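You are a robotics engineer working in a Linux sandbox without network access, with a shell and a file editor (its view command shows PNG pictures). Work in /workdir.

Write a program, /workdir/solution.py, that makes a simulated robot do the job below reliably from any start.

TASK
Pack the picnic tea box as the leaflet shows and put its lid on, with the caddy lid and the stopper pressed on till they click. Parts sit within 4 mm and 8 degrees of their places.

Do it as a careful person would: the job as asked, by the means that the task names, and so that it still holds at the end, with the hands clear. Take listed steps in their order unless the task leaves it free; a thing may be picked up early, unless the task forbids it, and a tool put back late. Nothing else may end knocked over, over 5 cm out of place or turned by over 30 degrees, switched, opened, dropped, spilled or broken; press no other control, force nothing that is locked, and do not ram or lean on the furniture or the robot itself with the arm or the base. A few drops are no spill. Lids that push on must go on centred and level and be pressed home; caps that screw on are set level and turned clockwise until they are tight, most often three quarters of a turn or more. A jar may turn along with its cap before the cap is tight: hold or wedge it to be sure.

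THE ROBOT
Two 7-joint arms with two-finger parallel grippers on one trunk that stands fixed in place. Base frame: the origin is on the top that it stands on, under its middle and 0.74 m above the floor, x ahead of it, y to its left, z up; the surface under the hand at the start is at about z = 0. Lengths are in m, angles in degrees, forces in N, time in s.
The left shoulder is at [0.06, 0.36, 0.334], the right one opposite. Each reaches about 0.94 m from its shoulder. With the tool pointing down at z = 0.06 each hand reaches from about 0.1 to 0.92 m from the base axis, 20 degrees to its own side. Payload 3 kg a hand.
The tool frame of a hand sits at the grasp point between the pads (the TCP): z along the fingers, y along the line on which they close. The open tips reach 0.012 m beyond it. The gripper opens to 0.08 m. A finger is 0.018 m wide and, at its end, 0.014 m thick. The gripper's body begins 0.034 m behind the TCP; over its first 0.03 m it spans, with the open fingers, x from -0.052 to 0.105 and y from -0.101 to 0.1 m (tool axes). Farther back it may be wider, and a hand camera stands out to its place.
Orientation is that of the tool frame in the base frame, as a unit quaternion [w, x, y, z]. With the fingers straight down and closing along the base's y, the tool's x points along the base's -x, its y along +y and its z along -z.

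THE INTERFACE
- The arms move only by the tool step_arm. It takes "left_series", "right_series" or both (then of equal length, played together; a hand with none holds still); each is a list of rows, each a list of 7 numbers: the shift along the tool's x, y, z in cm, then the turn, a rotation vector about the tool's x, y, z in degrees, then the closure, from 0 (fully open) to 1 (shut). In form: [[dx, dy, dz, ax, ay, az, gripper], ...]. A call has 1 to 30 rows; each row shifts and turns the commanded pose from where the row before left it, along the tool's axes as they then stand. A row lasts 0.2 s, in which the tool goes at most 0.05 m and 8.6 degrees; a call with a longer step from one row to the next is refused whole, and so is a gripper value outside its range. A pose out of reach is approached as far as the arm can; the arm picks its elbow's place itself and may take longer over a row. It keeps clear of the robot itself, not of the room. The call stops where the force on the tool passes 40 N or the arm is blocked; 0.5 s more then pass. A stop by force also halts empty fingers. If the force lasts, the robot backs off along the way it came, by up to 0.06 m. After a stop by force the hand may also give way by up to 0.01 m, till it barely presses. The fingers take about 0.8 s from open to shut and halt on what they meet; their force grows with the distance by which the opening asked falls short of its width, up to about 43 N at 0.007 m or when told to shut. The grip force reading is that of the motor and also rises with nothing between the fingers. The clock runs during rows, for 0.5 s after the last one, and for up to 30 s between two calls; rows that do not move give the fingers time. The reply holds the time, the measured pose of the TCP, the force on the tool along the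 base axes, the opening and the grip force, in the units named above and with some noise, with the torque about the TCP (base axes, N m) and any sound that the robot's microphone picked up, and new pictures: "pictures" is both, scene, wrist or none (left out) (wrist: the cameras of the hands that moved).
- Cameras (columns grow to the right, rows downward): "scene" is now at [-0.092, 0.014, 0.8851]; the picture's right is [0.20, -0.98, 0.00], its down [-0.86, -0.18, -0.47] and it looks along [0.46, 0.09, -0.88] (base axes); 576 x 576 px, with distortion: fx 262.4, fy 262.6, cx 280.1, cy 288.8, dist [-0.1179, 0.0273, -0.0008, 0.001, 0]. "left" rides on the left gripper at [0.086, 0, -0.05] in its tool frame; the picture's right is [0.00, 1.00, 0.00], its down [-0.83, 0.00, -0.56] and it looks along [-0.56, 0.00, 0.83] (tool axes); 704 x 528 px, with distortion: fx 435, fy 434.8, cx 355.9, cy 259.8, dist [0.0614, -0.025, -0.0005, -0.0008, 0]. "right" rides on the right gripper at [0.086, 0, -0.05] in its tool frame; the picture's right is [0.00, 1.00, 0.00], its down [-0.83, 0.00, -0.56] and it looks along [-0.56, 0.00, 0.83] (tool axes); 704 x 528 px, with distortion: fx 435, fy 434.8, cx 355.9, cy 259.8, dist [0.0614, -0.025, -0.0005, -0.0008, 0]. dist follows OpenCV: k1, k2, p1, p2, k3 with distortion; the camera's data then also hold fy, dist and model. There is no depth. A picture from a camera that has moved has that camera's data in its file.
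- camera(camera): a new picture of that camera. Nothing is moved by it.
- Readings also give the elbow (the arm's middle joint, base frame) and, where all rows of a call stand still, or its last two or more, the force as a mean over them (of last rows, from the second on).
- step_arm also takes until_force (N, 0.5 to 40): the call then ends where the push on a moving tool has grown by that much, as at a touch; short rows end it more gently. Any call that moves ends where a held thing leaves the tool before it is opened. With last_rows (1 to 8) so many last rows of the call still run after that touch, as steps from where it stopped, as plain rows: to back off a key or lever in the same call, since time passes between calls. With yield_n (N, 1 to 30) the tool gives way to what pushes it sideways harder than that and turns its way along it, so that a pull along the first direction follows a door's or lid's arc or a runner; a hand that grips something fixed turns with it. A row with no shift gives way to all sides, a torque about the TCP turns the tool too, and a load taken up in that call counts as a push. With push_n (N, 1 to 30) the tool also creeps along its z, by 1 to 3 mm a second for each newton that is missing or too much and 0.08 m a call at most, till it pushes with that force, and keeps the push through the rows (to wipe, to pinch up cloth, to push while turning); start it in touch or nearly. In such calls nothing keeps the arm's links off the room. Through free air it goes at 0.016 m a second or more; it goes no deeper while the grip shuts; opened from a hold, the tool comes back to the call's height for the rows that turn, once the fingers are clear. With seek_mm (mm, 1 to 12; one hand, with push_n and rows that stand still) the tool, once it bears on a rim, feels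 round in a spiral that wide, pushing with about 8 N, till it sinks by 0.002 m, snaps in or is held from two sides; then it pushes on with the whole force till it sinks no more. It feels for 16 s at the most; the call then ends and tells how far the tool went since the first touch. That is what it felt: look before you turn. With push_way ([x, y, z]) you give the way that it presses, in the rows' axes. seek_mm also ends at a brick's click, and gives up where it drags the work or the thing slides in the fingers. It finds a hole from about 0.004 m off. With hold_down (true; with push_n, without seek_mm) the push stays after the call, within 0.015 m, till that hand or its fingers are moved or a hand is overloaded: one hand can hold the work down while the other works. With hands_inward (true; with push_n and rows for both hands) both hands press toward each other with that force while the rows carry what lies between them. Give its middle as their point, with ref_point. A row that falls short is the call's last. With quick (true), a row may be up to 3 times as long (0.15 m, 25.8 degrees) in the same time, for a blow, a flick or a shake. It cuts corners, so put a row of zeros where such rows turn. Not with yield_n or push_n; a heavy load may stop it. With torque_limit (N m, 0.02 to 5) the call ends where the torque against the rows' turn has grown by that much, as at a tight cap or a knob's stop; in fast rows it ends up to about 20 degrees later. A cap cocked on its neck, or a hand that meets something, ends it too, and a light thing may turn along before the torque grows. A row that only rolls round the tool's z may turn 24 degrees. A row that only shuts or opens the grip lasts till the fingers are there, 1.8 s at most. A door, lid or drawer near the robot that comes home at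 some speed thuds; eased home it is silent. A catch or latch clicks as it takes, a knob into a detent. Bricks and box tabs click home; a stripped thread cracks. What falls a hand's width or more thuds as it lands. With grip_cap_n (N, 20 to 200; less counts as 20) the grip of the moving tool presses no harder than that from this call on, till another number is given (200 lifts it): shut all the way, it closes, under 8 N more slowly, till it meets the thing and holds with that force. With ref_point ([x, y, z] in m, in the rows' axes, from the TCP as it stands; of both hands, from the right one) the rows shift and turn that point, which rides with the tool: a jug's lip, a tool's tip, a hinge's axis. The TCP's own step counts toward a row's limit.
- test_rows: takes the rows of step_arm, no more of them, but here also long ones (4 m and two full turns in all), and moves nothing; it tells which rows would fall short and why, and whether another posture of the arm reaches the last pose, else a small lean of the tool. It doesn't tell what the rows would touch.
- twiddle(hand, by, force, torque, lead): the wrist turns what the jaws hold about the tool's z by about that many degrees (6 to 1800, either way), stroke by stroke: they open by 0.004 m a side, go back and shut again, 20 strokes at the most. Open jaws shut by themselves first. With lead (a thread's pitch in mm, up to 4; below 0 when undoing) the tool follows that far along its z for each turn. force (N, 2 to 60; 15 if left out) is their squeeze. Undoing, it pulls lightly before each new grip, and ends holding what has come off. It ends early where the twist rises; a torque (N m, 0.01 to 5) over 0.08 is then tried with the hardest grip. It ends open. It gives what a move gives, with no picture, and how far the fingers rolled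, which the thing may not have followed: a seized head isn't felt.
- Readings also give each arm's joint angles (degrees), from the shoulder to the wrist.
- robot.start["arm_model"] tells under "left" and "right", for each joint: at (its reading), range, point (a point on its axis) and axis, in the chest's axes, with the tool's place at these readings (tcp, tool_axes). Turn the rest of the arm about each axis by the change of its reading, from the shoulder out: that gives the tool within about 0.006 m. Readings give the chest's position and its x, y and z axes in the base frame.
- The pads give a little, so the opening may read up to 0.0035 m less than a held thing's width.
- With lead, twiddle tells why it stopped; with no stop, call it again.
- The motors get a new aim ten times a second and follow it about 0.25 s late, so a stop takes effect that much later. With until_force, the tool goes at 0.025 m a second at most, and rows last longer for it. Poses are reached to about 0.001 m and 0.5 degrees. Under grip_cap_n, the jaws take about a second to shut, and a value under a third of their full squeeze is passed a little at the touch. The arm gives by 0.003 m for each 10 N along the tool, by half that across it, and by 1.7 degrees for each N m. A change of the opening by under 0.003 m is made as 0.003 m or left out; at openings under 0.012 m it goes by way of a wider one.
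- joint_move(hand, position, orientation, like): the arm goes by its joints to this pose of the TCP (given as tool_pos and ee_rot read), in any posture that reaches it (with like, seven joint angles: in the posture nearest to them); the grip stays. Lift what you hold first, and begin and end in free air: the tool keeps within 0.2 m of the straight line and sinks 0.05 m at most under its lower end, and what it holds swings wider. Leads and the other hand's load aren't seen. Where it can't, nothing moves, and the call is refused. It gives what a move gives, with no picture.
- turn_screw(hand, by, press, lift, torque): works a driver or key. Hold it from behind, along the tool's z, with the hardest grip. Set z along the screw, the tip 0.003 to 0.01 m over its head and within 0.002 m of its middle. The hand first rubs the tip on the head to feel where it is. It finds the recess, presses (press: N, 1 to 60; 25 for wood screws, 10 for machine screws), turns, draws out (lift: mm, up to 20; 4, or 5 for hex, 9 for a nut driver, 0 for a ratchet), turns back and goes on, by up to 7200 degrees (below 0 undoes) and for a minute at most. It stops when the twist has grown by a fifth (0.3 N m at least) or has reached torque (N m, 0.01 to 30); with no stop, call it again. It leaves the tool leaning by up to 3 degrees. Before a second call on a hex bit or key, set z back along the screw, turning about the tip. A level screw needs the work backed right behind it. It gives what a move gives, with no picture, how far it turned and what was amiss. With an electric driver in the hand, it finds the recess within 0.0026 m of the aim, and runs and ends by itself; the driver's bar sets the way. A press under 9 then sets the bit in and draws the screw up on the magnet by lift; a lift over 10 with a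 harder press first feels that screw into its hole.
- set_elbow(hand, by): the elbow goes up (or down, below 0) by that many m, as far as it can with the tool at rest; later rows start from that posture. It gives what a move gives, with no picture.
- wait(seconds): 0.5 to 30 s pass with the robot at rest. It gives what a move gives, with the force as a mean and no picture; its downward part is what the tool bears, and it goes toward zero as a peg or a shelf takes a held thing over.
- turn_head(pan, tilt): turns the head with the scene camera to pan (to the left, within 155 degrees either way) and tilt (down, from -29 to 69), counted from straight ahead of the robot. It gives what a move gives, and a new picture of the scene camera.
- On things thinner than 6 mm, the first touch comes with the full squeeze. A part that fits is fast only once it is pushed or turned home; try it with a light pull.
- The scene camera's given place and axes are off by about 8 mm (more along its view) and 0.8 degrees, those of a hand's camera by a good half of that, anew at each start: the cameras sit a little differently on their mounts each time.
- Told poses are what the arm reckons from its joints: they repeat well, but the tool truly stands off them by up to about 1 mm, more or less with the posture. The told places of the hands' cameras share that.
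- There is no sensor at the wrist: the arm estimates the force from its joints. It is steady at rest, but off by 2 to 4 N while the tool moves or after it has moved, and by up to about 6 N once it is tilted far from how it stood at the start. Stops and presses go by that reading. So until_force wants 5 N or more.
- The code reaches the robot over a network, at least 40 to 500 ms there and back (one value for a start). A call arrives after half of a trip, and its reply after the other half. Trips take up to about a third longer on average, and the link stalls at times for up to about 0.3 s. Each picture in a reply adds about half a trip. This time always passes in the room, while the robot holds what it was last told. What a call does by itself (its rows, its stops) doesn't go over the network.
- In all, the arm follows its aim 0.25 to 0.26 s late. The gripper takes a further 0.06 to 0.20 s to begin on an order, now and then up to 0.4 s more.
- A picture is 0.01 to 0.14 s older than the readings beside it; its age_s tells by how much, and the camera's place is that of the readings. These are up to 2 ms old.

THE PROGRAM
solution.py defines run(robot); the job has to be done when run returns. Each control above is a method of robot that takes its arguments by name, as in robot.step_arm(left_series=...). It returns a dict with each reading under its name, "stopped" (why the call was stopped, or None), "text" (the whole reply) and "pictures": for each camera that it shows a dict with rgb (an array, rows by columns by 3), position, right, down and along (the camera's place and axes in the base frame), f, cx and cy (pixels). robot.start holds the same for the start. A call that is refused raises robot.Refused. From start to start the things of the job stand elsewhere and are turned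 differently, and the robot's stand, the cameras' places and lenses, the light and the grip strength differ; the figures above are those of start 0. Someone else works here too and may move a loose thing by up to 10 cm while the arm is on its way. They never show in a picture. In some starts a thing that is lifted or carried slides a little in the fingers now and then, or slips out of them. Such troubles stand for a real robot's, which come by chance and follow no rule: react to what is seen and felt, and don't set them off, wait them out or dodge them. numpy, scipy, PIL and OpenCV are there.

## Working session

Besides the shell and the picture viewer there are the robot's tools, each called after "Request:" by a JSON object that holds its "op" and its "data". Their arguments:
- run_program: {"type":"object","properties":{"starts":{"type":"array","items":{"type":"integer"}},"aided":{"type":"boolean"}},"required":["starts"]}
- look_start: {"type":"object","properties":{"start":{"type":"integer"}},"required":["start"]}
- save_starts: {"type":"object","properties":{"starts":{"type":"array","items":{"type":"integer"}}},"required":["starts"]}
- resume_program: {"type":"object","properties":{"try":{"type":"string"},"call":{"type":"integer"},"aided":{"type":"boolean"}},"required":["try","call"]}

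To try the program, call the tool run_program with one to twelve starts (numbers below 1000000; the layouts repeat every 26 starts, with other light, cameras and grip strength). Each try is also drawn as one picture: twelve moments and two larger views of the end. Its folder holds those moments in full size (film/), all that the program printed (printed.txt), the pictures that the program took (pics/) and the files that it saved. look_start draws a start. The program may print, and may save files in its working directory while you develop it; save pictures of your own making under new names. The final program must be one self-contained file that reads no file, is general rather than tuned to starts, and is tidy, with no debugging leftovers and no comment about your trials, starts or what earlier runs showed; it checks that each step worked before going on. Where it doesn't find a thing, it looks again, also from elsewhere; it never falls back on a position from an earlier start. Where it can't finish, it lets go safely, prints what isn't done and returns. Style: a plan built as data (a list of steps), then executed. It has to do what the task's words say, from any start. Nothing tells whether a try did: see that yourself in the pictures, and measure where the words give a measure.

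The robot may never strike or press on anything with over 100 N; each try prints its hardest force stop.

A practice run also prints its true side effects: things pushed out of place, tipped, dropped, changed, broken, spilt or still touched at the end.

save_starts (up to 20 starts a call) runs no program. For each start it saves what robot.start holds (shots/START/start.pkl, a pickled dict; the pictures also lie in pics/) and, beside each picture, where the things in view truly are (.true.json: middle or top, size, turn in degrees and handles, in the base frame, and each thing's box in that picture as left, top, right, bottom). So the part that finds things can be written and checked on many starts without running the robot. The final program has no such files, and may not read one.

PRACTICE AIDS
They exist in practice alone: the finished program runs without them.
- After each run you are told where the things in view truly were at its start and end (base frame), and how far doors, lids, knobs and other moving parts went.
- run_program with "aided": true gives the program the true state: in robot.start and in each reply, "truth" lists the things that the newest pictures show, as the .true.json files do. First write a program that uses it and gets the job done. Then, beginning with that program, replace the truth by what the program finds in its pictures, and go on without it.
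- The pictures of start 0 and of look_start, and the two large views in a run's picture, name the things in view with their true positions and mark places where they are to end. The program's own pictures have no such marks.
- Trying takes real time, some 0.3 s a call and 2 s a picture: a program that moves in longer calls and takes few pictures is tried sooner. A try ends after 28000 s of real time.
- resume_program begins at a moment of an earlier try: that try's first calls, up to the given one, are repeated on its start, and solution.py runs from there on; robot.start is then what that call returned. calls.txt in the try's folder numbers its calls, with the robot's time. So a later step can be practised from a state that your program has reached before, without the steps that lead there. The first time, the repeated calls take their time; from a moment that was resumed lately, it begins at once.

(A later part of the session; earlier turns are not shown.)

```bash
cd /workdir; ls; wc -l src/*.py; cat build.py
```

```text
bak
build.py
d7
data.py
dev_log.py
dev_probe.py
dev_truth.py
ed.py
ex6.py
fake.py
kin0.py
lay.py
lg
lib0.py
meas.py
meas2.py
meas4.py
mont.py
old
pics
runs
rv.py
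shots
solution.py
src
start0
t1.py
t2.py
t3.py
t4.py
t_cal.py
t_cal2.py
t_cal3.py
t_find.py
t_fing.py
t_fing2.py
t_hold.py
t_looks.py
t_looks2.py
t_pal.py
t_plan.py
t_prof.py
t_prof2.py
t_see.py
t_tmp.py
t_why.py
tmp
vis.py
   94 src/a_head.py
  185 src/b_shapes.py
  120 src/c_chain.py
  176 src/e_vision.py
   84 src/e_zfind.py
  231 src/f_arm.py
  121 src/g_bench.py
  123 src/h_grasp.py
  266 src/i_skills.py
   30 src/j_plan.py
 1430 total
import sys,glob
parts=sorted(glob.glob('/workdir/src/*.py'))
def source(extra=(),upto='z'):
    return ''.join(open(p).read() for p in parts if p.split('/')[-1][0]<=upto)+''.join('\n\n'+open('/workdir/'+e).read() for e in extra)
if __name__=='__main__':
    open('/workdir/solution.py','w').write(source(sys.argv[1:]))
```

```bash
cd /workdir; cat src/a_head.py src/b_shapes.py
```

```text
"""Packs the picnic tea box in the order of its leaflet and puts the lid on.

The parts are found with the hand cameras, by fitting solid models of them to the pictures.
Hand, grasp and arm posture are chosen for each part from what is in reach and clear.
Poses are 4 x 4 matrices in the base frame; lengths are in m and angles in degrees, except
for joint angles (radians) and the tables that are marked as being in mm.
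"""
import re
from collections import Counter
from contextlib import contextmanager, suppress
from copy import copy
from dataclasses import dataclass
from itertools import accumulate, product
from operator import attrgetter, itemgetter

import cv2
import numpy as np
from scipy.ndimage import gaussian_filter1d
from scipy.optimize import least_squares
from scipy.spatial.transform import Rotation

MM = 1e-3


class Setback(Exception):
    """Something did not work out; the step may be tried again."""


class Lost(Setback):
    """A thing is not where it was thought to be."""

    def __init__(self, thing, message):
        super().__init__(message)
        self.thing = thing


# ---------------------------------------------------------------- poses

def shift(x=0.0, y=0.0, z=0.0):
    """A translation; arrays give a stack of them."""
    offset = np.stack(np.broadcast_arrays(x, y, z), -1)
    pose = np.tile(np.eye(4), offset.shape[:-1] + (1, 1))
    pose[..., :3, 3] = offset
    return pose


def turn(axis, degrees):
    """A rotation about 'x', 'y' or 'z'; an array of angles gives a stack of them."""
    angle = np.radians(degrees)
    i, j = {"x": (1, 2), "y": (2, 0), "z": (0, 1)}[axis]
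    pose = np.tile(np.eye(4), np.shape(angle) + (1, 1))
    pose[..., i, i] = pose[..., j, j] = np.cos(angle)
    pose[..., j, i] = np.sin(angle)
    pose[..., i, j] = -np.sin(angle)
    return pose


def twist(offsets):
    """The small motion given by a translation and a rotation vector (radians)."""
    pose = shift(*offsets[:3])
    pose[:3, :3] = cv2.Rodrigues(np.asarray(offsets[3:6], float))[0]
    return pose


def rotation_vector(pose):
    return Rotation.from_matrix(pose[..., :3, :3]).as_rotvec()


def carry(pose, points):
    """Points of a pose's own frame, in the frame that the pose is given in."""
    return np.asarray(points) @ pose[..., :3, :3].swapaxes(-1, -2) + pose[..., None, :3, 3]


def unit(vectors):
    return vectors / np.maximum(np.linalg.norm(vectors, axis=-1, keepdims=True), 1e-12)


def angle_between(a, b):
    return np.degrees(np.arccos(np.clip((unit(a) * unit(b)).sum(-1), -1, 1)))


def heading(vector):
    return np.degrees(np.arctan2(vector[..., 1], vector[..., 0]))


def about(point, motion):
    """A motion made about the given point instead of the origin."""
    return shift(*point) @ motion @ shift(*-np.asarray(point))


inverse = np.linalg.inv
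UP = np.array([0.0, 0.0, 1.0])
FINGERS_DOWN = turn("y", 180)



# ---------------------------------------------------------------- the things and their shapes

# What each material looks like from above, beside a table of the first colour.
COLOURS = {"table": (85, 59, 41), "wood": (195, 162, 122), "bamboo": (190, 155, 95), "tines": (112, 85, 48),
           "glaze": (145, 125, 98), "clay": (48, 30, 20), "brown": (62, 24, 11), "dark": (8, 6, 5),
           "handle": (64, 36, 25), "purple": (30, 15, 28), "recess": (70, 48, 30), "red": (122, 19, 15),
           "green": (92, 125, 52), "blue": (72, 90, 115), "white": (245, 235, 232),
           "pad": (42, 40, 42), "plate": (235, 235, 235), "shank": (200, 200, 200)}
MATERIALS = list(COLOURS)
OF_THE_HAND = MATERIALS.index("pad")


class Loft:
    """A body with a round or many-sided section, stretched along its x by twice `stretch` (mm).

    Its profile has rows (radius, height, material from here on), in mm, and runs from the middle
    of the underside up the outside to the middle of the top or of the hollow.
    """

    def __init__(self, profile, sides=36, stretch=0.0, at=np.eye(4)):
        self.profile = np.array([row[:2] for row in profile]) * MM
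        self.sides, self.stretch, self.at = sides, stretch * MM, at
        angles = (np.arange(sides) + 0.5) * 2 * np.pi / sides
        ways = np.stack([np.cos(angles), np.sin(angles), 0 * angles], 1) / np.cos(np.pi / sides)
        rings = carry(at, [r * ways + np.sign(ways) * [self.stretch, 0, 0] + z * UP for r, z in self.profile])
        after = np.roll(rings, -1, 1)
        self.quads = np.stack([rings[:-1], after[:-1], after[1:], rings[1:]], 2).reshape(-1, 4, 3)
        self.spacing = np.clip(np.linalg.norm(np.ptp(rings, axis=(0, 1))) / 20, 2 * MM, 5 * MM)
        bands = list(accumulate(profile[:-1], lambda last, row: row[2] if row[2:] else last, initial=""))
        self.materials = np.repeat([MATERIALS.index(name) for name in bands[1:]], sides)
        faces = np.arange(len(self.quads)).reshape(-1, sides)
        self.edges = [(self.quads[a, 2], self.quads[a, corner], a, b)
                      for corner, own, next_to in ((1, faces, np.roll(faces, -1, 1)), (3, faces[:-1], faces[1:]))
                      for a, b in zip(own.ravel(), next_to.ravel())]

    def gap(self, points):
        """The points' distances from the body, below zero inside it."""
        x, y, z = carry(inverse(self.at), points).T
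        radius = np.maximum(np.abs(x) - self.stretch, np.abs(y)) if self.sides == 4 else np.hypot(x, y)
        r, z = radius[:, None] - self.profile[:-1, 0], z[:, None] - self.profile[:-1, 1]
        dr, dz = np.diff(self.profile, axis=0).T
        share = np.clip((r * dr + z * dz) / (dr * dr + dz * dz), 0, 1)
        crossings = ((z > 0) != (z > dz)) & ((r * dz - z * dr) * dz < 0)
        return np.hypot(r - share * dr, z - share * dz).min(1) * np.where(crossings.sum(1) % 2, -1, 1)


def slab(length, width, foot, top, material, at=np.eye(4)):
    return Loft([(0, foot, material), (width / 2, foot), (width / 2, top), (0, top)], 4, (length - width) / 2, at)


def spot(x, y, z, radius, material):
    return Loft([(radius, z, material), (radius, z + 0.1), (0, z + 0.1)], at=shift(x * MM, y * MM))


class Thing:
    """A rigid thing with its lofts, its pose (the last one, while it is not known) and what rides on it.

    It looks the same when it is turned about its z by any of `spins`, and can rest at any of `tilts`.
    """
    FAR = 0.05

    def __init__(self, name, *lofts, spins=(0,), tilts=(0,), pose=None):
        self.name, self.lofts, self.spins, self.tilts = name, lofts, turn("z", np.array(spins, float)), tilts
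        self.pose, self.known = pose, pose is not None
        self.holder, self.riders = None, []
        self.quads = np.vstack([loft.quads for loft in lofts])
        self.materials = np.hstack([loft.materials for loft in lofts])
        self.normals = unit(np.cross(self.quads[:, 2] - self.quads[:, 0], self.quads[:, 3] - self.quads[:, 1]))
        firsts = accumulate((len(loft.quads) for loft in lofts), initial=0)
        marks = [(a + (b - a) * (k + 0.5) / count, unit(b - a), (first + face, first + neighbour))
                 for loft, first in zip(lofts, firsts) for a, b, face, neighbour in loft.edges
                 for count in [int(np.ceil(np.linalg.norm(b - a) / loft.spacing))] for k in range(count)]
        self.points, self.tangents, self.sides = map(np.array, zip(*marks))
        self.low, self.high = self.quads.min((0, 1)), self.quads.max((0, 1))
        self.middle, self.size = (self.low + self.high) / 2, np.linalg.norm(self.high - self.low)

    def __str__(self):
        return self.name

    @property
    def centre(self):
        return carry(self.pose, [self.middle])[0]

    @property
    def upright(self):
        return self.pose[2, 2] > 0.9

    @property
    def spins_freely(self):
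        return self.upright and len(self.spins) == len(ROUND)

    def heights(self, pose):
        """The heights of its lowest and highest points at a pose."""
        heights = carry(pose, self.points)[:, 2]
        return heights.min(), heights.max()

    def at(self, pose):
        """A stand-in for it at another pose."""
        twin = copy(self)
        twin.pose = pose
        return twin

    def move(self, pose, known=True):
        for rider in self.riders:
            rider.move(pose @ inverse(self.pose) @ rider.pose, known)
        self.pose, self.known = pose, known

    def ride(self, holder):
        """From now on it moves with a holder, or with none."""
        if self.holder:
            self.holder.riders.remove(self)
        if holder:
            holder.riders.append(self)
        self.holder = holder

    def rests(self, tilts):
        """Its poses on the table at the given tilts, in steps of yaw, with its middle over the origin."""
        poses = [turn("z", yaw) @ turn("y", tilt) @ shift(*-self.middle) for tilt in tilts
                 for yaw in range(0, 360 if tilt % 180 else 360 // len(self.spins), 10 if self.size > 0.16 else 30)]
        return [shift(z=-self.heights(pose)[0]) @ pose for pose in poses]

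    def balls(self, pose):
        """Balls that roughly cover it at a pose."""
        cells = np.unique(np.round(carry(pose, self.points) / 0.012), axis=0)
        return np.hstack([cells * 0.012, np.full((len(cells), 1), 0.006)])

    def gap(self, balls):
        """The least gap to a set of balls (or to each of a stack of sets), FAR at most."""
        points, radii = carry(inverse(self.pose), balls[..., :3]), balls[..., 3]
        near = (np.abs(points - self.middle) - self.high + self.middle).max(-1) < radii + self.FAR
        gaps = np.full(radii.shape, self.FAR)
        gaps[near] = np.min([loft.gap(points[near]) for loft in self.lofts], axis=0) - radii[near]
        return gaps.min(-1)


def gap_to(things, balls):
    return np.min([thing.gap(balls) for thing in things], axis=0)


ROUND, BOTH_WAYS = range(0, 360, 15), (0, 180)
BOX_FLOOR = 7
BOWL_SEAT, TUBE_SEAT, FLASK_SEAT = (-40, 0), (58, 31), (58, -29)


def catalogue():
    """All that stands on the table, each with its origin in the middle of its underside."""
    along_x = shift(0, 0, 7.5 * MM) @ turn("y", 90)
    plug = [(0, 0, "wood"), (62, 0), (62, 6), (70, 6)]
    things = [
        Thing("box", Loft([(0, 0, "wood"), (70, 0), (70, 92), (63, 92), (63, 14, "purple"), (0, 14)], 4, 32.5),
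              spot(*BOWL_SEAT, 14, 24, "recess"), spot(*TUBE_SEAT, 14, 20, "recess"),
              spot(*FLASK_SEAT, 14, 21, "recess")),
        Thing("lid", Loft(plug + [(70, 14), (0, 14)], 4, 32.5), slab(79, 13, 14, 33.6, "handle"), spins=BOTH_WAYS),
        Thing("tray", Loft(plug + [(70, 38), (63, 38), (63, 10), (0, 10)], 4, 32.5),
              *[slab(13.6, 8, 10, 20, "purple", shift(x * MM, y * MM) @ turn("z", 90))
                for x, y in product((-60, 60), (-15, 15))], spins=BOTH_WAYS),
        Thing("bowl", Loft([(0, 0, "clay"), (24.5, 0), (24.5, 6), (36, 11), (44.5, 21), (49, 35), (50.6, 56.5),
                            (49, 58.5, "glaze"), (47.5, 57.5), (46.7, 55), (45.5, 38), (41, 24), (34, 17), (23, 16),
                            (0, 16)]), spins=ROUND),
        Thing("scoop case", Loft([(0, -80, "bamboo"), (7.6, -80), (7.6, -47, "purple"), (7.6, -43, "bamboo"),
                                  (7.6, 43, "purple"), (7.6, 47, "bamboo"), (7.6, 80), (0, 80)], 8, at=along_x),
              spins=BOTH_WAYS),
        Thing("stand", slab(44, 44, 0, 18, "wood"), spot(0, 0, 18, 6.5, "dark"), spins=range(0, 360, 90)),
        Thing("caddy", Loft([(0, 0, "red"), (19, 0), (22, 5.5), (23.2, 31), (22, 33), (20, 33.8, "dark"), (20, 40.3),
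                             (18, 44), (17.2, 41, "green"), (0, 41)]), spins=ROUND, tilts=(0, 90)),
        Thing("caddy lid", Loft([(0, 0, "red"), (23, 0), (23, 10), (21.1, 17), (0, 18.7)]), spins=ROUND),
        Thing("flask", Loft([(0, 0, "blue"), (18.3, 0), (19.5, 8), (20.9, 29.5), (17.9, 38.8), (10.5, 43.5), (10.5, 56.3),
                             (7.3, 56.3), (6.3, 54.2, "dark"), (6, 40), (0, 40)]), spins=ROUND, tilts=(0, 90)),
        Thing("whisk", Loft([(0, 0, "tines"), (13, 0), (15, 7), (15, 18), (10.2, 35.6, "clay"), (10.2, 39),
                             (8.6, 39.5, "bamboo"), (8.6, 73), (7.8, 74.5), (0, 74.5)]), spins=ROUND, tilts=(0, 97)),
        Thing("tube", Loft([(0, 0, "brown"), (20.2, 0), (20.2, 58.4, "table"), (18.1, 58.4, "dark"), (18.1, 3), (0, 3)]),
              spins=ROUND, tilts=(0, 90)),
        Thing("stopper", Loft([(0, 0, "bamboo"), (4, 0), (5.7, 2), (5.7, 11), (8.5, 11), (8.5, 14.6, "red"),
                               (8.5, 16.4, "bamboo"), (8.5, 26), (6, 29), (0, 29)]), spins=ROUND, tilts=(90,)),
        Thing("leaflet", slab(420, 297, -4, 0, "white", turn("x", 64) @ shift(0, 0.1485)))]
    return {thing.name: thing for thing in things}


def fixtures():
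    """The wall behind the table and the mast of the head."""
    return [Thing("wall", slab(2400, 100, 0, 1200, "table"), pose=shift(0.79) @ turn("z", 90)),
            Thing("mast", slab(150, 80, 0, 160, "pad"), pose=shift(-0.06)),
            Thing("pole", slab(100, 100, 0, 1000, "pad"), pose=shift(-0.09))]
```

```bash
cd /workdir; cat src/c_chain.py src/e_vision.py src/e_zfind.py
```

```text
# ---------------------------------------------------------------- the arms' geometry

LINKS = [turn("x", tip) @ shift(a, 0, d) for a, d, tip in
         [(0, 0, 0), (0, 0, -90), (0, 0.316, 90), (0.0825, 0, 90), (-0.0825, 0.384, -90), (0, 0, 90),
          (0.088, 0, 90)]]
TOOL = shift(0, 0, 0.207) @ turn("z", 180)

# Balls (x, y, z, radius; mm) that cover links 1 to 6, each in its link's frame.
LINK_BALLS = [np.array(balls) * MM for balls in (
    [(0, 0, -120, 60), (0, -40, -70, 55), (0, -30, 0, 60), (0, -80, 0, 58)],
    [(0, 0, 30, 60), (0, 0, 80, 58), (0, -70, 40, 55), (0, -120, 0, 60), (0, -170, 0, 60)],
    [(0, 0, -100, 60), (40, 30, -40, 58), (80, 60, 0, 55), (80, 20, 0, 55)],
    [(0, 0, 20, 55), (0, 0, 60, 55), (-45, 40, 30, 58), (-80, 100, 0, 58)],
    [(0, 0, -220, 58), (0, 40, -180, 48), (0, 80, -130, 32), (0, 90, -80, 32), (0, 85, 0, 48), (0, 35, 0, 50)],
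    [(0, 0, 5, 50), (45, 10, 0, 50), (88, 35, 0, 48), (88, -15, 0, 48)])]
UPPER_ARM, FOREARM, WRIST = slice(0, 9), slice(15, 20), slice(20, None)

# The gripper's body, the case on its back and its camera, in the tool frame.
PALM_BALLS = MM * np.array(
    [(x, y, -42, 8) for x in (-13, 13) for y in np.linspace(-94, 94, 15)]
    + [(x, y, -78, 20) for x in (-11, 11) for y in np.linspace(-84, 84, 7)]
    + [(-44, y, z, 9) for y in (-22, 0, 22) for z in (-55, -75)]
    + [(0, 0, -125, 47), (0, 65, -115, 30), (0, -65, -115, 30), (96, 0, -66, 21), (60, 0, -83, 12)])


def finger_balls(opening):
    finger = MM * np.array([(-4, 7, 7, 5), (4, 7, 7, 5), (0, 7, -2, 9), (0, 15, -22, 11)])
    finger[:, 1] += opening / 2
    return np.vstack([finger, finger * [1, -1, 1, 1]])


def hand_balls(opening):
    return np.vstack([PALM_BALLS, finger_balls(opening)])


def placed_balls(pose, balls):
    centres = carry(pose, balls[:, :3])
    return np.concatenate([centres, np.broadcast_to(balls[:, 3:], centres.shape[:-1] + (1,))], -1)


def gap_between(balls, others):
    """The least gap between two sets of balls."""
    a, b = balls[..., :3], others[..., :3]
    squares = (a * a).sum(-1)[..., None] + (b * b).sum(-1)[..., None, :] - 2 * a @ b.swapaxes(-1, -2)
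    return (np.sqrt(np.maximum(squares, 0)) - balls[..., 3:] - others[..., None, :, 3]).min((-1, -2))


class Chain:
    """Kinematics of one arm. Its joint vectors count alike for both arms; readings are mirrored."""

    def __init__(self, model, chest):
        self.side = np.sign(model["axis"][0][2])
        self.shoulder = np.add(chest, model["point"][0])
        self.signs = np.array([self.side, 1, self.side, -1, self.side, -1, self.side])
        self.zeros = np.array([0, 0, 0, 0, 0, 180.0, 0])
        self.low, self.high = np.sort(self.joints(np.transpose(model["range"])), axis=0)
        self.foot = Thing("foot", Loft([(0, 0, "white"), (74, 0), (74, 70), (62, 80), (62, 200), (0, 200)], 16),
                          slab(180, 140, 0, 110, "white", shift(-0.085) @ turn("z", 90)),
                          pose=shift(*self.shoulder[:2]))

    def joints(self, readings):
        return np.radians(self.signs * readings + self.zeros)

    def readings(self, joints):
        return (np.degrees(joints) - self.zeros) * self.signs

    def frames(self, joints):
        """The frames of the seven links and of the tool."""
        frames = [shift(*self.shoulder)]
        for k, link in enumerate(LINKS):
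            frames.append(frames[-1] @ link @ turn("z", np.degrees(joints[..., k])))
        return np.stack(frames[1:] + [frames[-1] @ TOOL], -3)

    def tool(self, joints):
        return self.frames(joints)[..., 7, :, :]

    def balls(self, joints):
        frames = self.frames(joints)
        return np.concatenate([placed_balls(frames[..., k, :, :], balls) for k, balls in enumerate(LINK_BALLS)], -2)

    def slack(self, joints):
        """Degrees left to the nearest joint's end."""
        return np.degrees(np.minimum(joints - self.low, self.high - joints).min(-1))

    def follow(self, poses, joints, rounds=8, keep_elbow=False):
        """Joint vectors for a stack of poses, close to the given ones, and which of them fit."""
        joints = joints.copy()
        for _ in range(rounds):
            frames = self.frames(joints)
            tool, axes = frames[:, 7], frames[:, :7, :3, 2]
            spin = rotation_vector(poses[:, :3, :3] @ tool[:, :3, :3].swapaxes(1, 2))
            error = np.hstack([poses[:, :3, 3] - tool[:, :3, 3], 0.3 * spin])
            rates = np.dstack([np.cross(axes, tool[:, None, :3, 3] - frames[:, :7, :3, 3]), 0.3 * axes])
            if keep_elbow:
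                rates[:, 2] = 0
            step = (rates @ np.linalg.solve(rates.swapaxes(1, 2) @ rates + 1e-4 * np.eye(6), error[..., None]))[..., 0]
            joints += step / np.maximum(np.abs(step).max(1, keepdims=True) / 0.4, 1)
            joints[:, 3] = np.clip(joints[:, 3], -3.3, -0.5)
        return joints, np.linalg.norm(error, axis=1) < 0.5 * MM

    def reach(self, poses, elbow):
        """Joint vectors with the elbow up and swung aside by the given angles, and which of them fit."""
        way = poses[:, :3, 2]
        wrist = poses[:, :3, 3] - 0.207 * way - self.shoulder
        outward = unit(wrist * [1, 1, 0])
        across = np.cross(UP, outward)
        offset = unit(np.cross(way, across))
        wrist -= 0.088 * offset
        span = np.clip(np.linalg.norm(wrist, axis=1), 0.2, 0.7)
        lift = np.arctan2((wrist * outward).sum(1), wrist[:, 2]) - np.arccos((span ** 2 - 0.0476) / (0.6532 * span)) - 0.255
        bend = np.arccos((0.261 - span ** 2) / 0.2566) - 3.608
        pitch = np.arctan2((way * outward).sum(1), -way[:, 2])
        roll = np.arctan2((poses[:, :3, 1] * offset).sum(1), -(poses[:, :3, 0] * offset).sum(1))
        guess = np.stack([np.radians(heading(outward)) - elbow * np.cos(lift), lift, elbow, bend, 0 * bend,
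                          np.minimum(lift - bend + pitch, 3.0), roll], 1)
        joints, fits = self.follow(poses, guess, 16, keep_elbow=True)
        middle = (self.low + self.high) / 2
        return (joints - middle + np.pi) % (2 * np.pi) - np.pi + middle, fits



# ---------------------------------------------------------------- seeing

PALETTE = np.array(list(COLOURS.values()), float)
LENS = shift(0.086, 0, -0.05) @ turn("y", -34.24) @ turn("z", 90)
DARKNESS = 12.0


def finger_things(tool, opening):
    """The white plates at the fingers' tips, and the rest of the fingers."""
    sides = [turn("z", yaw) @ shift(0, opening / 2) for yaw in BOTH_WAYS]
    plates = [slab(18.2, 5, -5.4, 9.6, "plate", side @ shift(0, 11.7 * MM)) for side in sides]
    pads = [slab(18.2, 9.2, -5.4, 9.6, "pad", side @ shift(0, 4.6 * MM)) for side in sides]
    shanks = [slab(21, 12, -32, -1, "shank", side @ shift(0, 11.5 * MM, -5 * MM) @ turn("x", 36)) for side in sides]
    return [Thing("plates", *plates, pose=tool), Thing("fingers", *pads, *shanks, pose=tool)]


def cast(things, eye, rays):
    """What rays from an eye meet first: the multiple of each ray, the material and its shaded colour."""
    quads = np.vstack([carry(thing.pose, thing.quads) for thing in things]) - eye
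    materials = np.hstack([thing.materials for thing in things])
    normals = unit(np.cross(quads[:, 2] - quads[:, 0], quads[:, 3] - quads[:, 1]))
    offsets = (normals * quads[:, 0]).sum(1)
    middle = unit(unit(rays).mean(0))
    cone = angle_between(rays, middle).max() + angle_between(quads, quads[:, :1]).max(1)
    faces = np.flatnonzero((offsets < 0) & (angle_between(quads[:, 0], middle) <= cone))
    fences = np.cross(quads[faces], np.roll(quads[faces], -1, 1)).reshape(-1, 3)
    ray, face = np.nonzero((rays @ fences.T <= 1e-12).reshape(len(rays), -1, 4).all(2))
    face = faces[face]
    along = offsets[face] / (rays[ray] * normals[face]).sum(1)
    order = [k for k in np.argsort(-along) if along[k] > 0]
    depth, material, slope = np.full(len(rays), np.inf), np.zeros(len(rays), int), np.ones(len(rays))
    depth[ray[order]], material[ray[order]], slope[ray[order]] = along[order], materials[face[order]], normals[face[order], 2]
    return depth, material, PALETTE[material] * (0.6 + 0.4 * slope[:, None])


def sample(image, pixels):
    return cv2.remap(image, pixels.astype(np.float32), None, cv2.INTER_LINEAR, borderMode=cv2.BORDER_REPLICATE)


@dataclass
class Match:
    """Points on a thing's edges, and where a picture shows these edges."""
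    points: np.ndarray
    pixels: np.ndarray
    normals: np.ndarray
    weights: np.ndarray
    found: np.ndarray


class Picture:
    """A picture of a hand's camera."""

    def __init__(self, shot, arm):
        self.shot, self.arm = shot, arm
        self.rgb = cv2.GaussianBlur(shot["rgb"].astype(np.float32), (0, 0), 0.7)
        self.size = np.array(self.rgb.shape[1::-1])
        self.told = arm.pose @ LENS
        self.fingers = finger_things(arm.pose, arm.opening)
        soft = np.log(cv2.GaussianBlur(self.rgb, (0, 0), 1.5) + DARKNESS)
        self.slopes = np.dstack(np.gradient(soft, axis=(1, 0)))

    @property
    def eye(self):
        return (self.told @ self.arm.mount)[:3, 3]

    def project(self, points):
        x, y, depth = np.moveaxis(carry(inverse(self.told @ self.arm.mount), points), -1, 0)
        x, y = x / np.maximum(depth, MM), y / np.maximum(depth, MM)
        k1, k2, p1, p2, _ = self.shot["dist"]
        r2 = np.minimum(x * x + y * y, 1.3)
        grow = 1 + k1 * r2 + k2 * r2 * r2 + 2 * p1 * y + 2 * p2 * x
        return np.stack([self.shot["f"] * (x * grow + p2 * r2) + self.shot["cx"],
                         self.shot["fy"] * (y * grow + p1 * r2) + self.shot["cy"]], -1)

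    def contains(self, pixels):
        return ((pixels > 5) & (pixels < self.size - 6)).all(-1)

    def colours(self, points):
        """The colours that show at a grid of points; the usual one where they are out of view."""
        pixels = self.project(points)
        return np.where(self.contains(pixels)[..., None], sample(self.rgb, pixels), np.median(self.rgb, (0, 1)))

    def blockers(self, thing):
        """All else that is known to stand about."""
        return [other for other in self.arm.scene + self.fingers if other.known and other.name != thing.name]

    def edges(self, thing):
        """The edge points of a thing that should show, their normals and the change of colour across them."""
        points = carry(thing.pose, thing.points)
        rays, normals = points - self.eye, thing.normals[thing.sides] @ thing.pose[:3, :3].T
        facing = (normals * rays[:, None]).sum(-1) < 0
        creased = ((normals[:, 0] * normals[:, 1]).sum(1) < 0.6) | (np.ptp(thing.materials[thing.sides], axis=1) > 0)
        chosen = np.flatnonzero(((facing.sum(1) == 1) | facing.all(1) & creased) & self.contains(self.project(points)))
        if not len(chosen):
            return chosen, np.zeros((0, 2)), np.zeros((0, 3))
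        rays = rays[chosen]
        reach = np.linalg.norm(rays, axis=1, keepdims=True)
        across = unit(np.cross(rays, thing.tangents[chosen] @ thing.pose[:3, :3].T)) * reach * 1.5 / self.shot["f"]
        depth, material, colour = cast(self.blockers(thing) + [thing], self.eye, np.vstack([rays, rays - across, rays + across]))
        contrast = np.diff(np.log(colour.reshape(3, -1, 3)[1:] + DARKNESS), axis=0)[0]
        shown = (depth[:len(rays)] > 1 - 1.5 * MM / reach[:, 0]) & (np.linalg.norm(contrast, axis=1) > 0.3)
        shown &= (material.reshape(3, -1) != MATERIALS.index("shank")).all(0)
        normals = unit(self.project(points[chosen] + across) - self.project(points[chosen]))
        return chosen[shown], normals[shown], contrast[shown]

    def match(self, thing, slide, reach):
        """Slides a thing's outline over the picture by up to `slide` pixels, then seeks each edge within `reach`."""
        chosen, normals, contrast = self.edges(thing)
        pixels = self.project(carry(thing.pose, thing.points[chosen]))
        tint = unit(contrast - 0.8 * contrast.mean(1, keepdims=True))  # Hue counts most: shadows have none.
        strength = (contrast * tint).sum(1)
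        weights = np.minimum(strength, 1.2)
        if not len(chosen):
            return Match(thing.points[chosen], pixels, normals, weights, weights > 0)
        if slide:
            moves = np.array(list(product(np.arange(-slide, slide + 1, 2), repeat=2)))
            column, row = np.moveaxis(np.clip(np.round(pixels + moves[:, None]), 0, self.size - 1).astype(int), -1, 0)
            answers = (self.slopes[row, column] * (normals[:, :, None] * tint[:, None]).reshape(-1, 6)).sum(-1)
            fits = np.clip(answers / strength, -0.05, 0.12) @ weights
            pixels = pixels + moves[(fits * (1 - 0.1 * np.linalg.norm(moves, axis=1) / slide)).argmax()]
        steps = np.arange(-reach - 3, reach + 3.1, 0.25)
        profiles = sample(self.rgb, pixels[:, None] + steps[:, None] * normals[:, None])
        profiles /= profiles.mean(1, keepdims=True) + DARKNESS
        answers = 4 * gaussian_filter1d((profiles * tint[:, None]).sum(-1), 3, axis=1, order=1)
        peaks = (answers > np.roll(answers, 1, 1)) & (answers >= np.roll(answers, -1, 1)) & (np.abs(steps) <= reach)
        answers = np.where(peaks, answers, 0)
        best = (answers * (1 - 0.4 * (steps / reach) ** 2)).argmax(1)
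        found = answers[np.arange(len(best)), best] > 0.015 + 0.035 * strength
        return Match(thing.points[chosen], pixels + steps[best, None] * normals, normals, weights, found)

    def misses(self, thing, match):
        """By how many pixels the edges that were found lie beside those of the thing."""
        return ((self.project(carry(thing.pose, match.points)) - match.pixels) * match.normals).sum(1)[match.found]


def spread(x=0.0, y=0.0, z=0.0, roll=0.0, pitch=0.0, yaw=0.0):
    """How far a pose may be off, from mm and degrees."""
    return np.r_[np.array([x, y, z]) * MM, np.radians([roll, pitch, yaw])]


def support(pictures, thing):
    """The share of a thing's edges that the pictures show where they should be, and the edges' amount."""
    matches = [picture.match(thing, 0, 2) for picture in pictures]
    amount = sum(match.weights.sum() for match in matches)
    return sum(match.weights[match.found].sum() for match in matches) / (amount + 3), amount


def fit(pictures, thing, leeway, slide=12, mount_leeway=spread()):
    """Moves a thing, and the camera on its mount, till its edges fit the pictures."""
    arm, frame = pictures[0].arm, shift(*thing.centre)
    pose, mount, scales = inverse(frame) @ thing.pose, arm.mount, np.r_[leeway, mount_leeway]
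    scales[5] *= not thing.spins_freely
    free = np.flatnonzero(scales)
    sights = [(picture, thing) for picture in pictures]
    if mount_leeway.any():
        sights += [(picture, picture.fingers[0]) for picture in pictures]

    def place(values):
        offsets = np.zeros(12)
        offsets[free] = values * scales[free]
        thing.pose, arm.mount = frame @ twist(offsets[:6]) @ pose, mount @ twist(offsets[6:])

    def errors(values, matches, softness):
        place(values)
        misses = np.hstack([picture.misses(shown, match) for (picture, shown), match in zip(sights, matches)])
        weights = np.hstack([match.weights[match.found] for match in matches])
        return np.r_[np.sign(misses) * np.sqrt(weights * np.log1p((misses / softness) ** 2)), values]

    values = np.zeros(len(free))
    for slide, reach, softness in ((slide, 7, 3.0), (0, 5, 1.5), (0, 3, 0.8)):
        matches = [picture.match(shown, slide, reach) for picture, shown in sights]
        values = least_squares(errors, values, args=(matches, softness), max_nfev=25).x
        place(values)
    return support(pictures, thing)


# ---------------------------------------------------------------- finding

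TABLE = np.array([[0.0, -0.86], [0.74, 0.72]])
ON_TABLE = spread(12, 12, 0, 0, 0, 12)
TINTS = np.array([[0.3, 0.3, 0.3], [1.0, -1.0, 0.0], [0.0, 1.0, -1.0]], np.float32)


def grid(low, high, step, height):
    x, y = np.meshgrid(np.arange(low[0], high[0], step), np.arange(low[1], high[1], step), indexing="ij")
    return np.dstack([x, y, np.full(x.shape, height)])


def tints(rgb):
    """Brightness and hue, in a form that the strength and the colour of the light only add to."""
    return np.log(cv2.GaussianBlur(rgb.astype(np.float32), (0, 0), 0.7) + DARKNESS) @ TINTS.T


def sketch(things, eye, points):
    """The tints that things should show at a grid of points, and where the hand is in the way."""
    _, material, colour = cast(things, eye, points.reshape(-1, 3) - eye)
    hidden = material.reshape(points.shape[:2]) >= OF_THE_HAND
    return tints(colour.reshape(points.shape)), hidden


def likeness(pictures, thing):
    """How well a thing accounts for what the pictures show around it and other things do not; 1 at best."""
    half = np.ptp(carry(thing.pose, thing.points), axis=0) @ [[0.6, 0], [0, 0.6], [0.3, 0.3]] + 0.005
    points = grid(thing.centre[:2] - half, thing.centre[:2] + half, np.sqrt(half.prod()) / 16, thing.centre[2])
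    products = np.eye(2)
    for picture in pictures:
        shown = picture.contains(picture.project(points))
        if shown.any():
            bare, hidden = sketch(picture.blockers(thing), picture.eye, points)
            drawn, _ = sketch(picture.blockers(thing) + [thing], picture.eye, points)
            changes = (np.array([drawn, tints(picture.colours(points))]) - bare)[:, shown & ~hidden]
            changes = (changes - changes.sum(1, keepdims=True) / (changes.shape[1] + 1)).reshape(2, -1)
            products += changes @ changes.T
    (drawn, shared), (_, seen) = products
    return max(shared, 0) / np.sqrt(drawn * seen) * np.sqrt(np.clip(shared / drawn, 0, 1))


def guesses(pictures, thing, tilts, area):
    """Poses at which some picture, drawn as a map, looks like the thing from above; the best come first."""
    step, margin = np.clip(thing.size / 40, 2.5 * MM, 5 * MM), thing.size / 2 + 0.025
    found, maps = [], {}
    for pose in thing.rests(tilts):
        half = step * np.ceil(np.abs(carry(pose, thing.points)[:, :2]).max(0) / step + 3)
        drawn, _ = sketch([thing.at(pose)], 20 * UP, grid(-half, half + step / 2, step, 0.0))
        height = round(0.85 * thing.heights(pose)[1], 2)
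        for picture in pictures:
            if (picture, height) not in maps:
                low, high = np.clip([picture.eye[:2] - 0.45, picture.eye[:2] + 0.45], *area)
                points = grid(low - margin, high + margin, step, height)
                maps[picture, height] = points, tints(picture.colours(points))
            points, seen = maps[picture, height]
            gain = cv2.matchTemplate(seen, drawn, cv2.TM_CCOEFF) / ((drawn - drawn.mean((0, 1))) ** 2).sum()
            scores = cv2.matchTemplate(seen, drawn, cv2.TM_CCOEFF_NORMED) * np.sqrt(np.clip(gain, 0, 1))
            peaks = (scores == cv2.dilate(scores, np.ones((9, 9)))) & (scores > 0.15)
            found += [(scores[row, column], shift(*points[row, column, :2] + half) @ pose, picture)
                      for row, column in np.argwhere(peaks)]
    return [guess[1:] for guess in sorted(found, key=lambda guess: -guess[0])]


def find(pictures, thing, tilts, area=TABLE):
    """Seeks a thing over an area of the table. Gives how sure the best find is (2 at best), and its pose."""
    finds, tried = [(0.0, None)], []
    for pose, picture in guesses(pictures, thing, tilts, area):
        twin, corners = thing.at(pose), carry(pose, [thing.low, thing.high])
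        hidden = cast(picture.blockers(thing), picture.eye, twin.centre[None] - picture.eye)[0] < 1.02
        if not hidden and all(np.linalg.norm(corners - other) > 0.25 * thing.size for other in tried):
            tried.append(corners)
            finds.append((fit(pictures, twin, ON_TABLE, 4)[0] + likeness(pictures, twin), twin.pose))
            if len(tried) == 14:
                break
    return max(finds, key=itemgetter(0))


def find_leaflet(pictures, leaflet):
    """Like `find`, for the board that stands at the back of the table and faces the robot."""
    twins = [leaflet.at(shift(x, y) @ turn("z", -90)) for x in (0.55, 0.59) for y in np.arange(-0.6, 0.5, 0.04)]
    twin = max(twins, key=lambda twin: likeness(pictures, twin))
    return fit(pictures, twin, spread(30, 30, 0, 0, 0, 4), 24)[0] + likeness(pictures, twin), twin.pose
```

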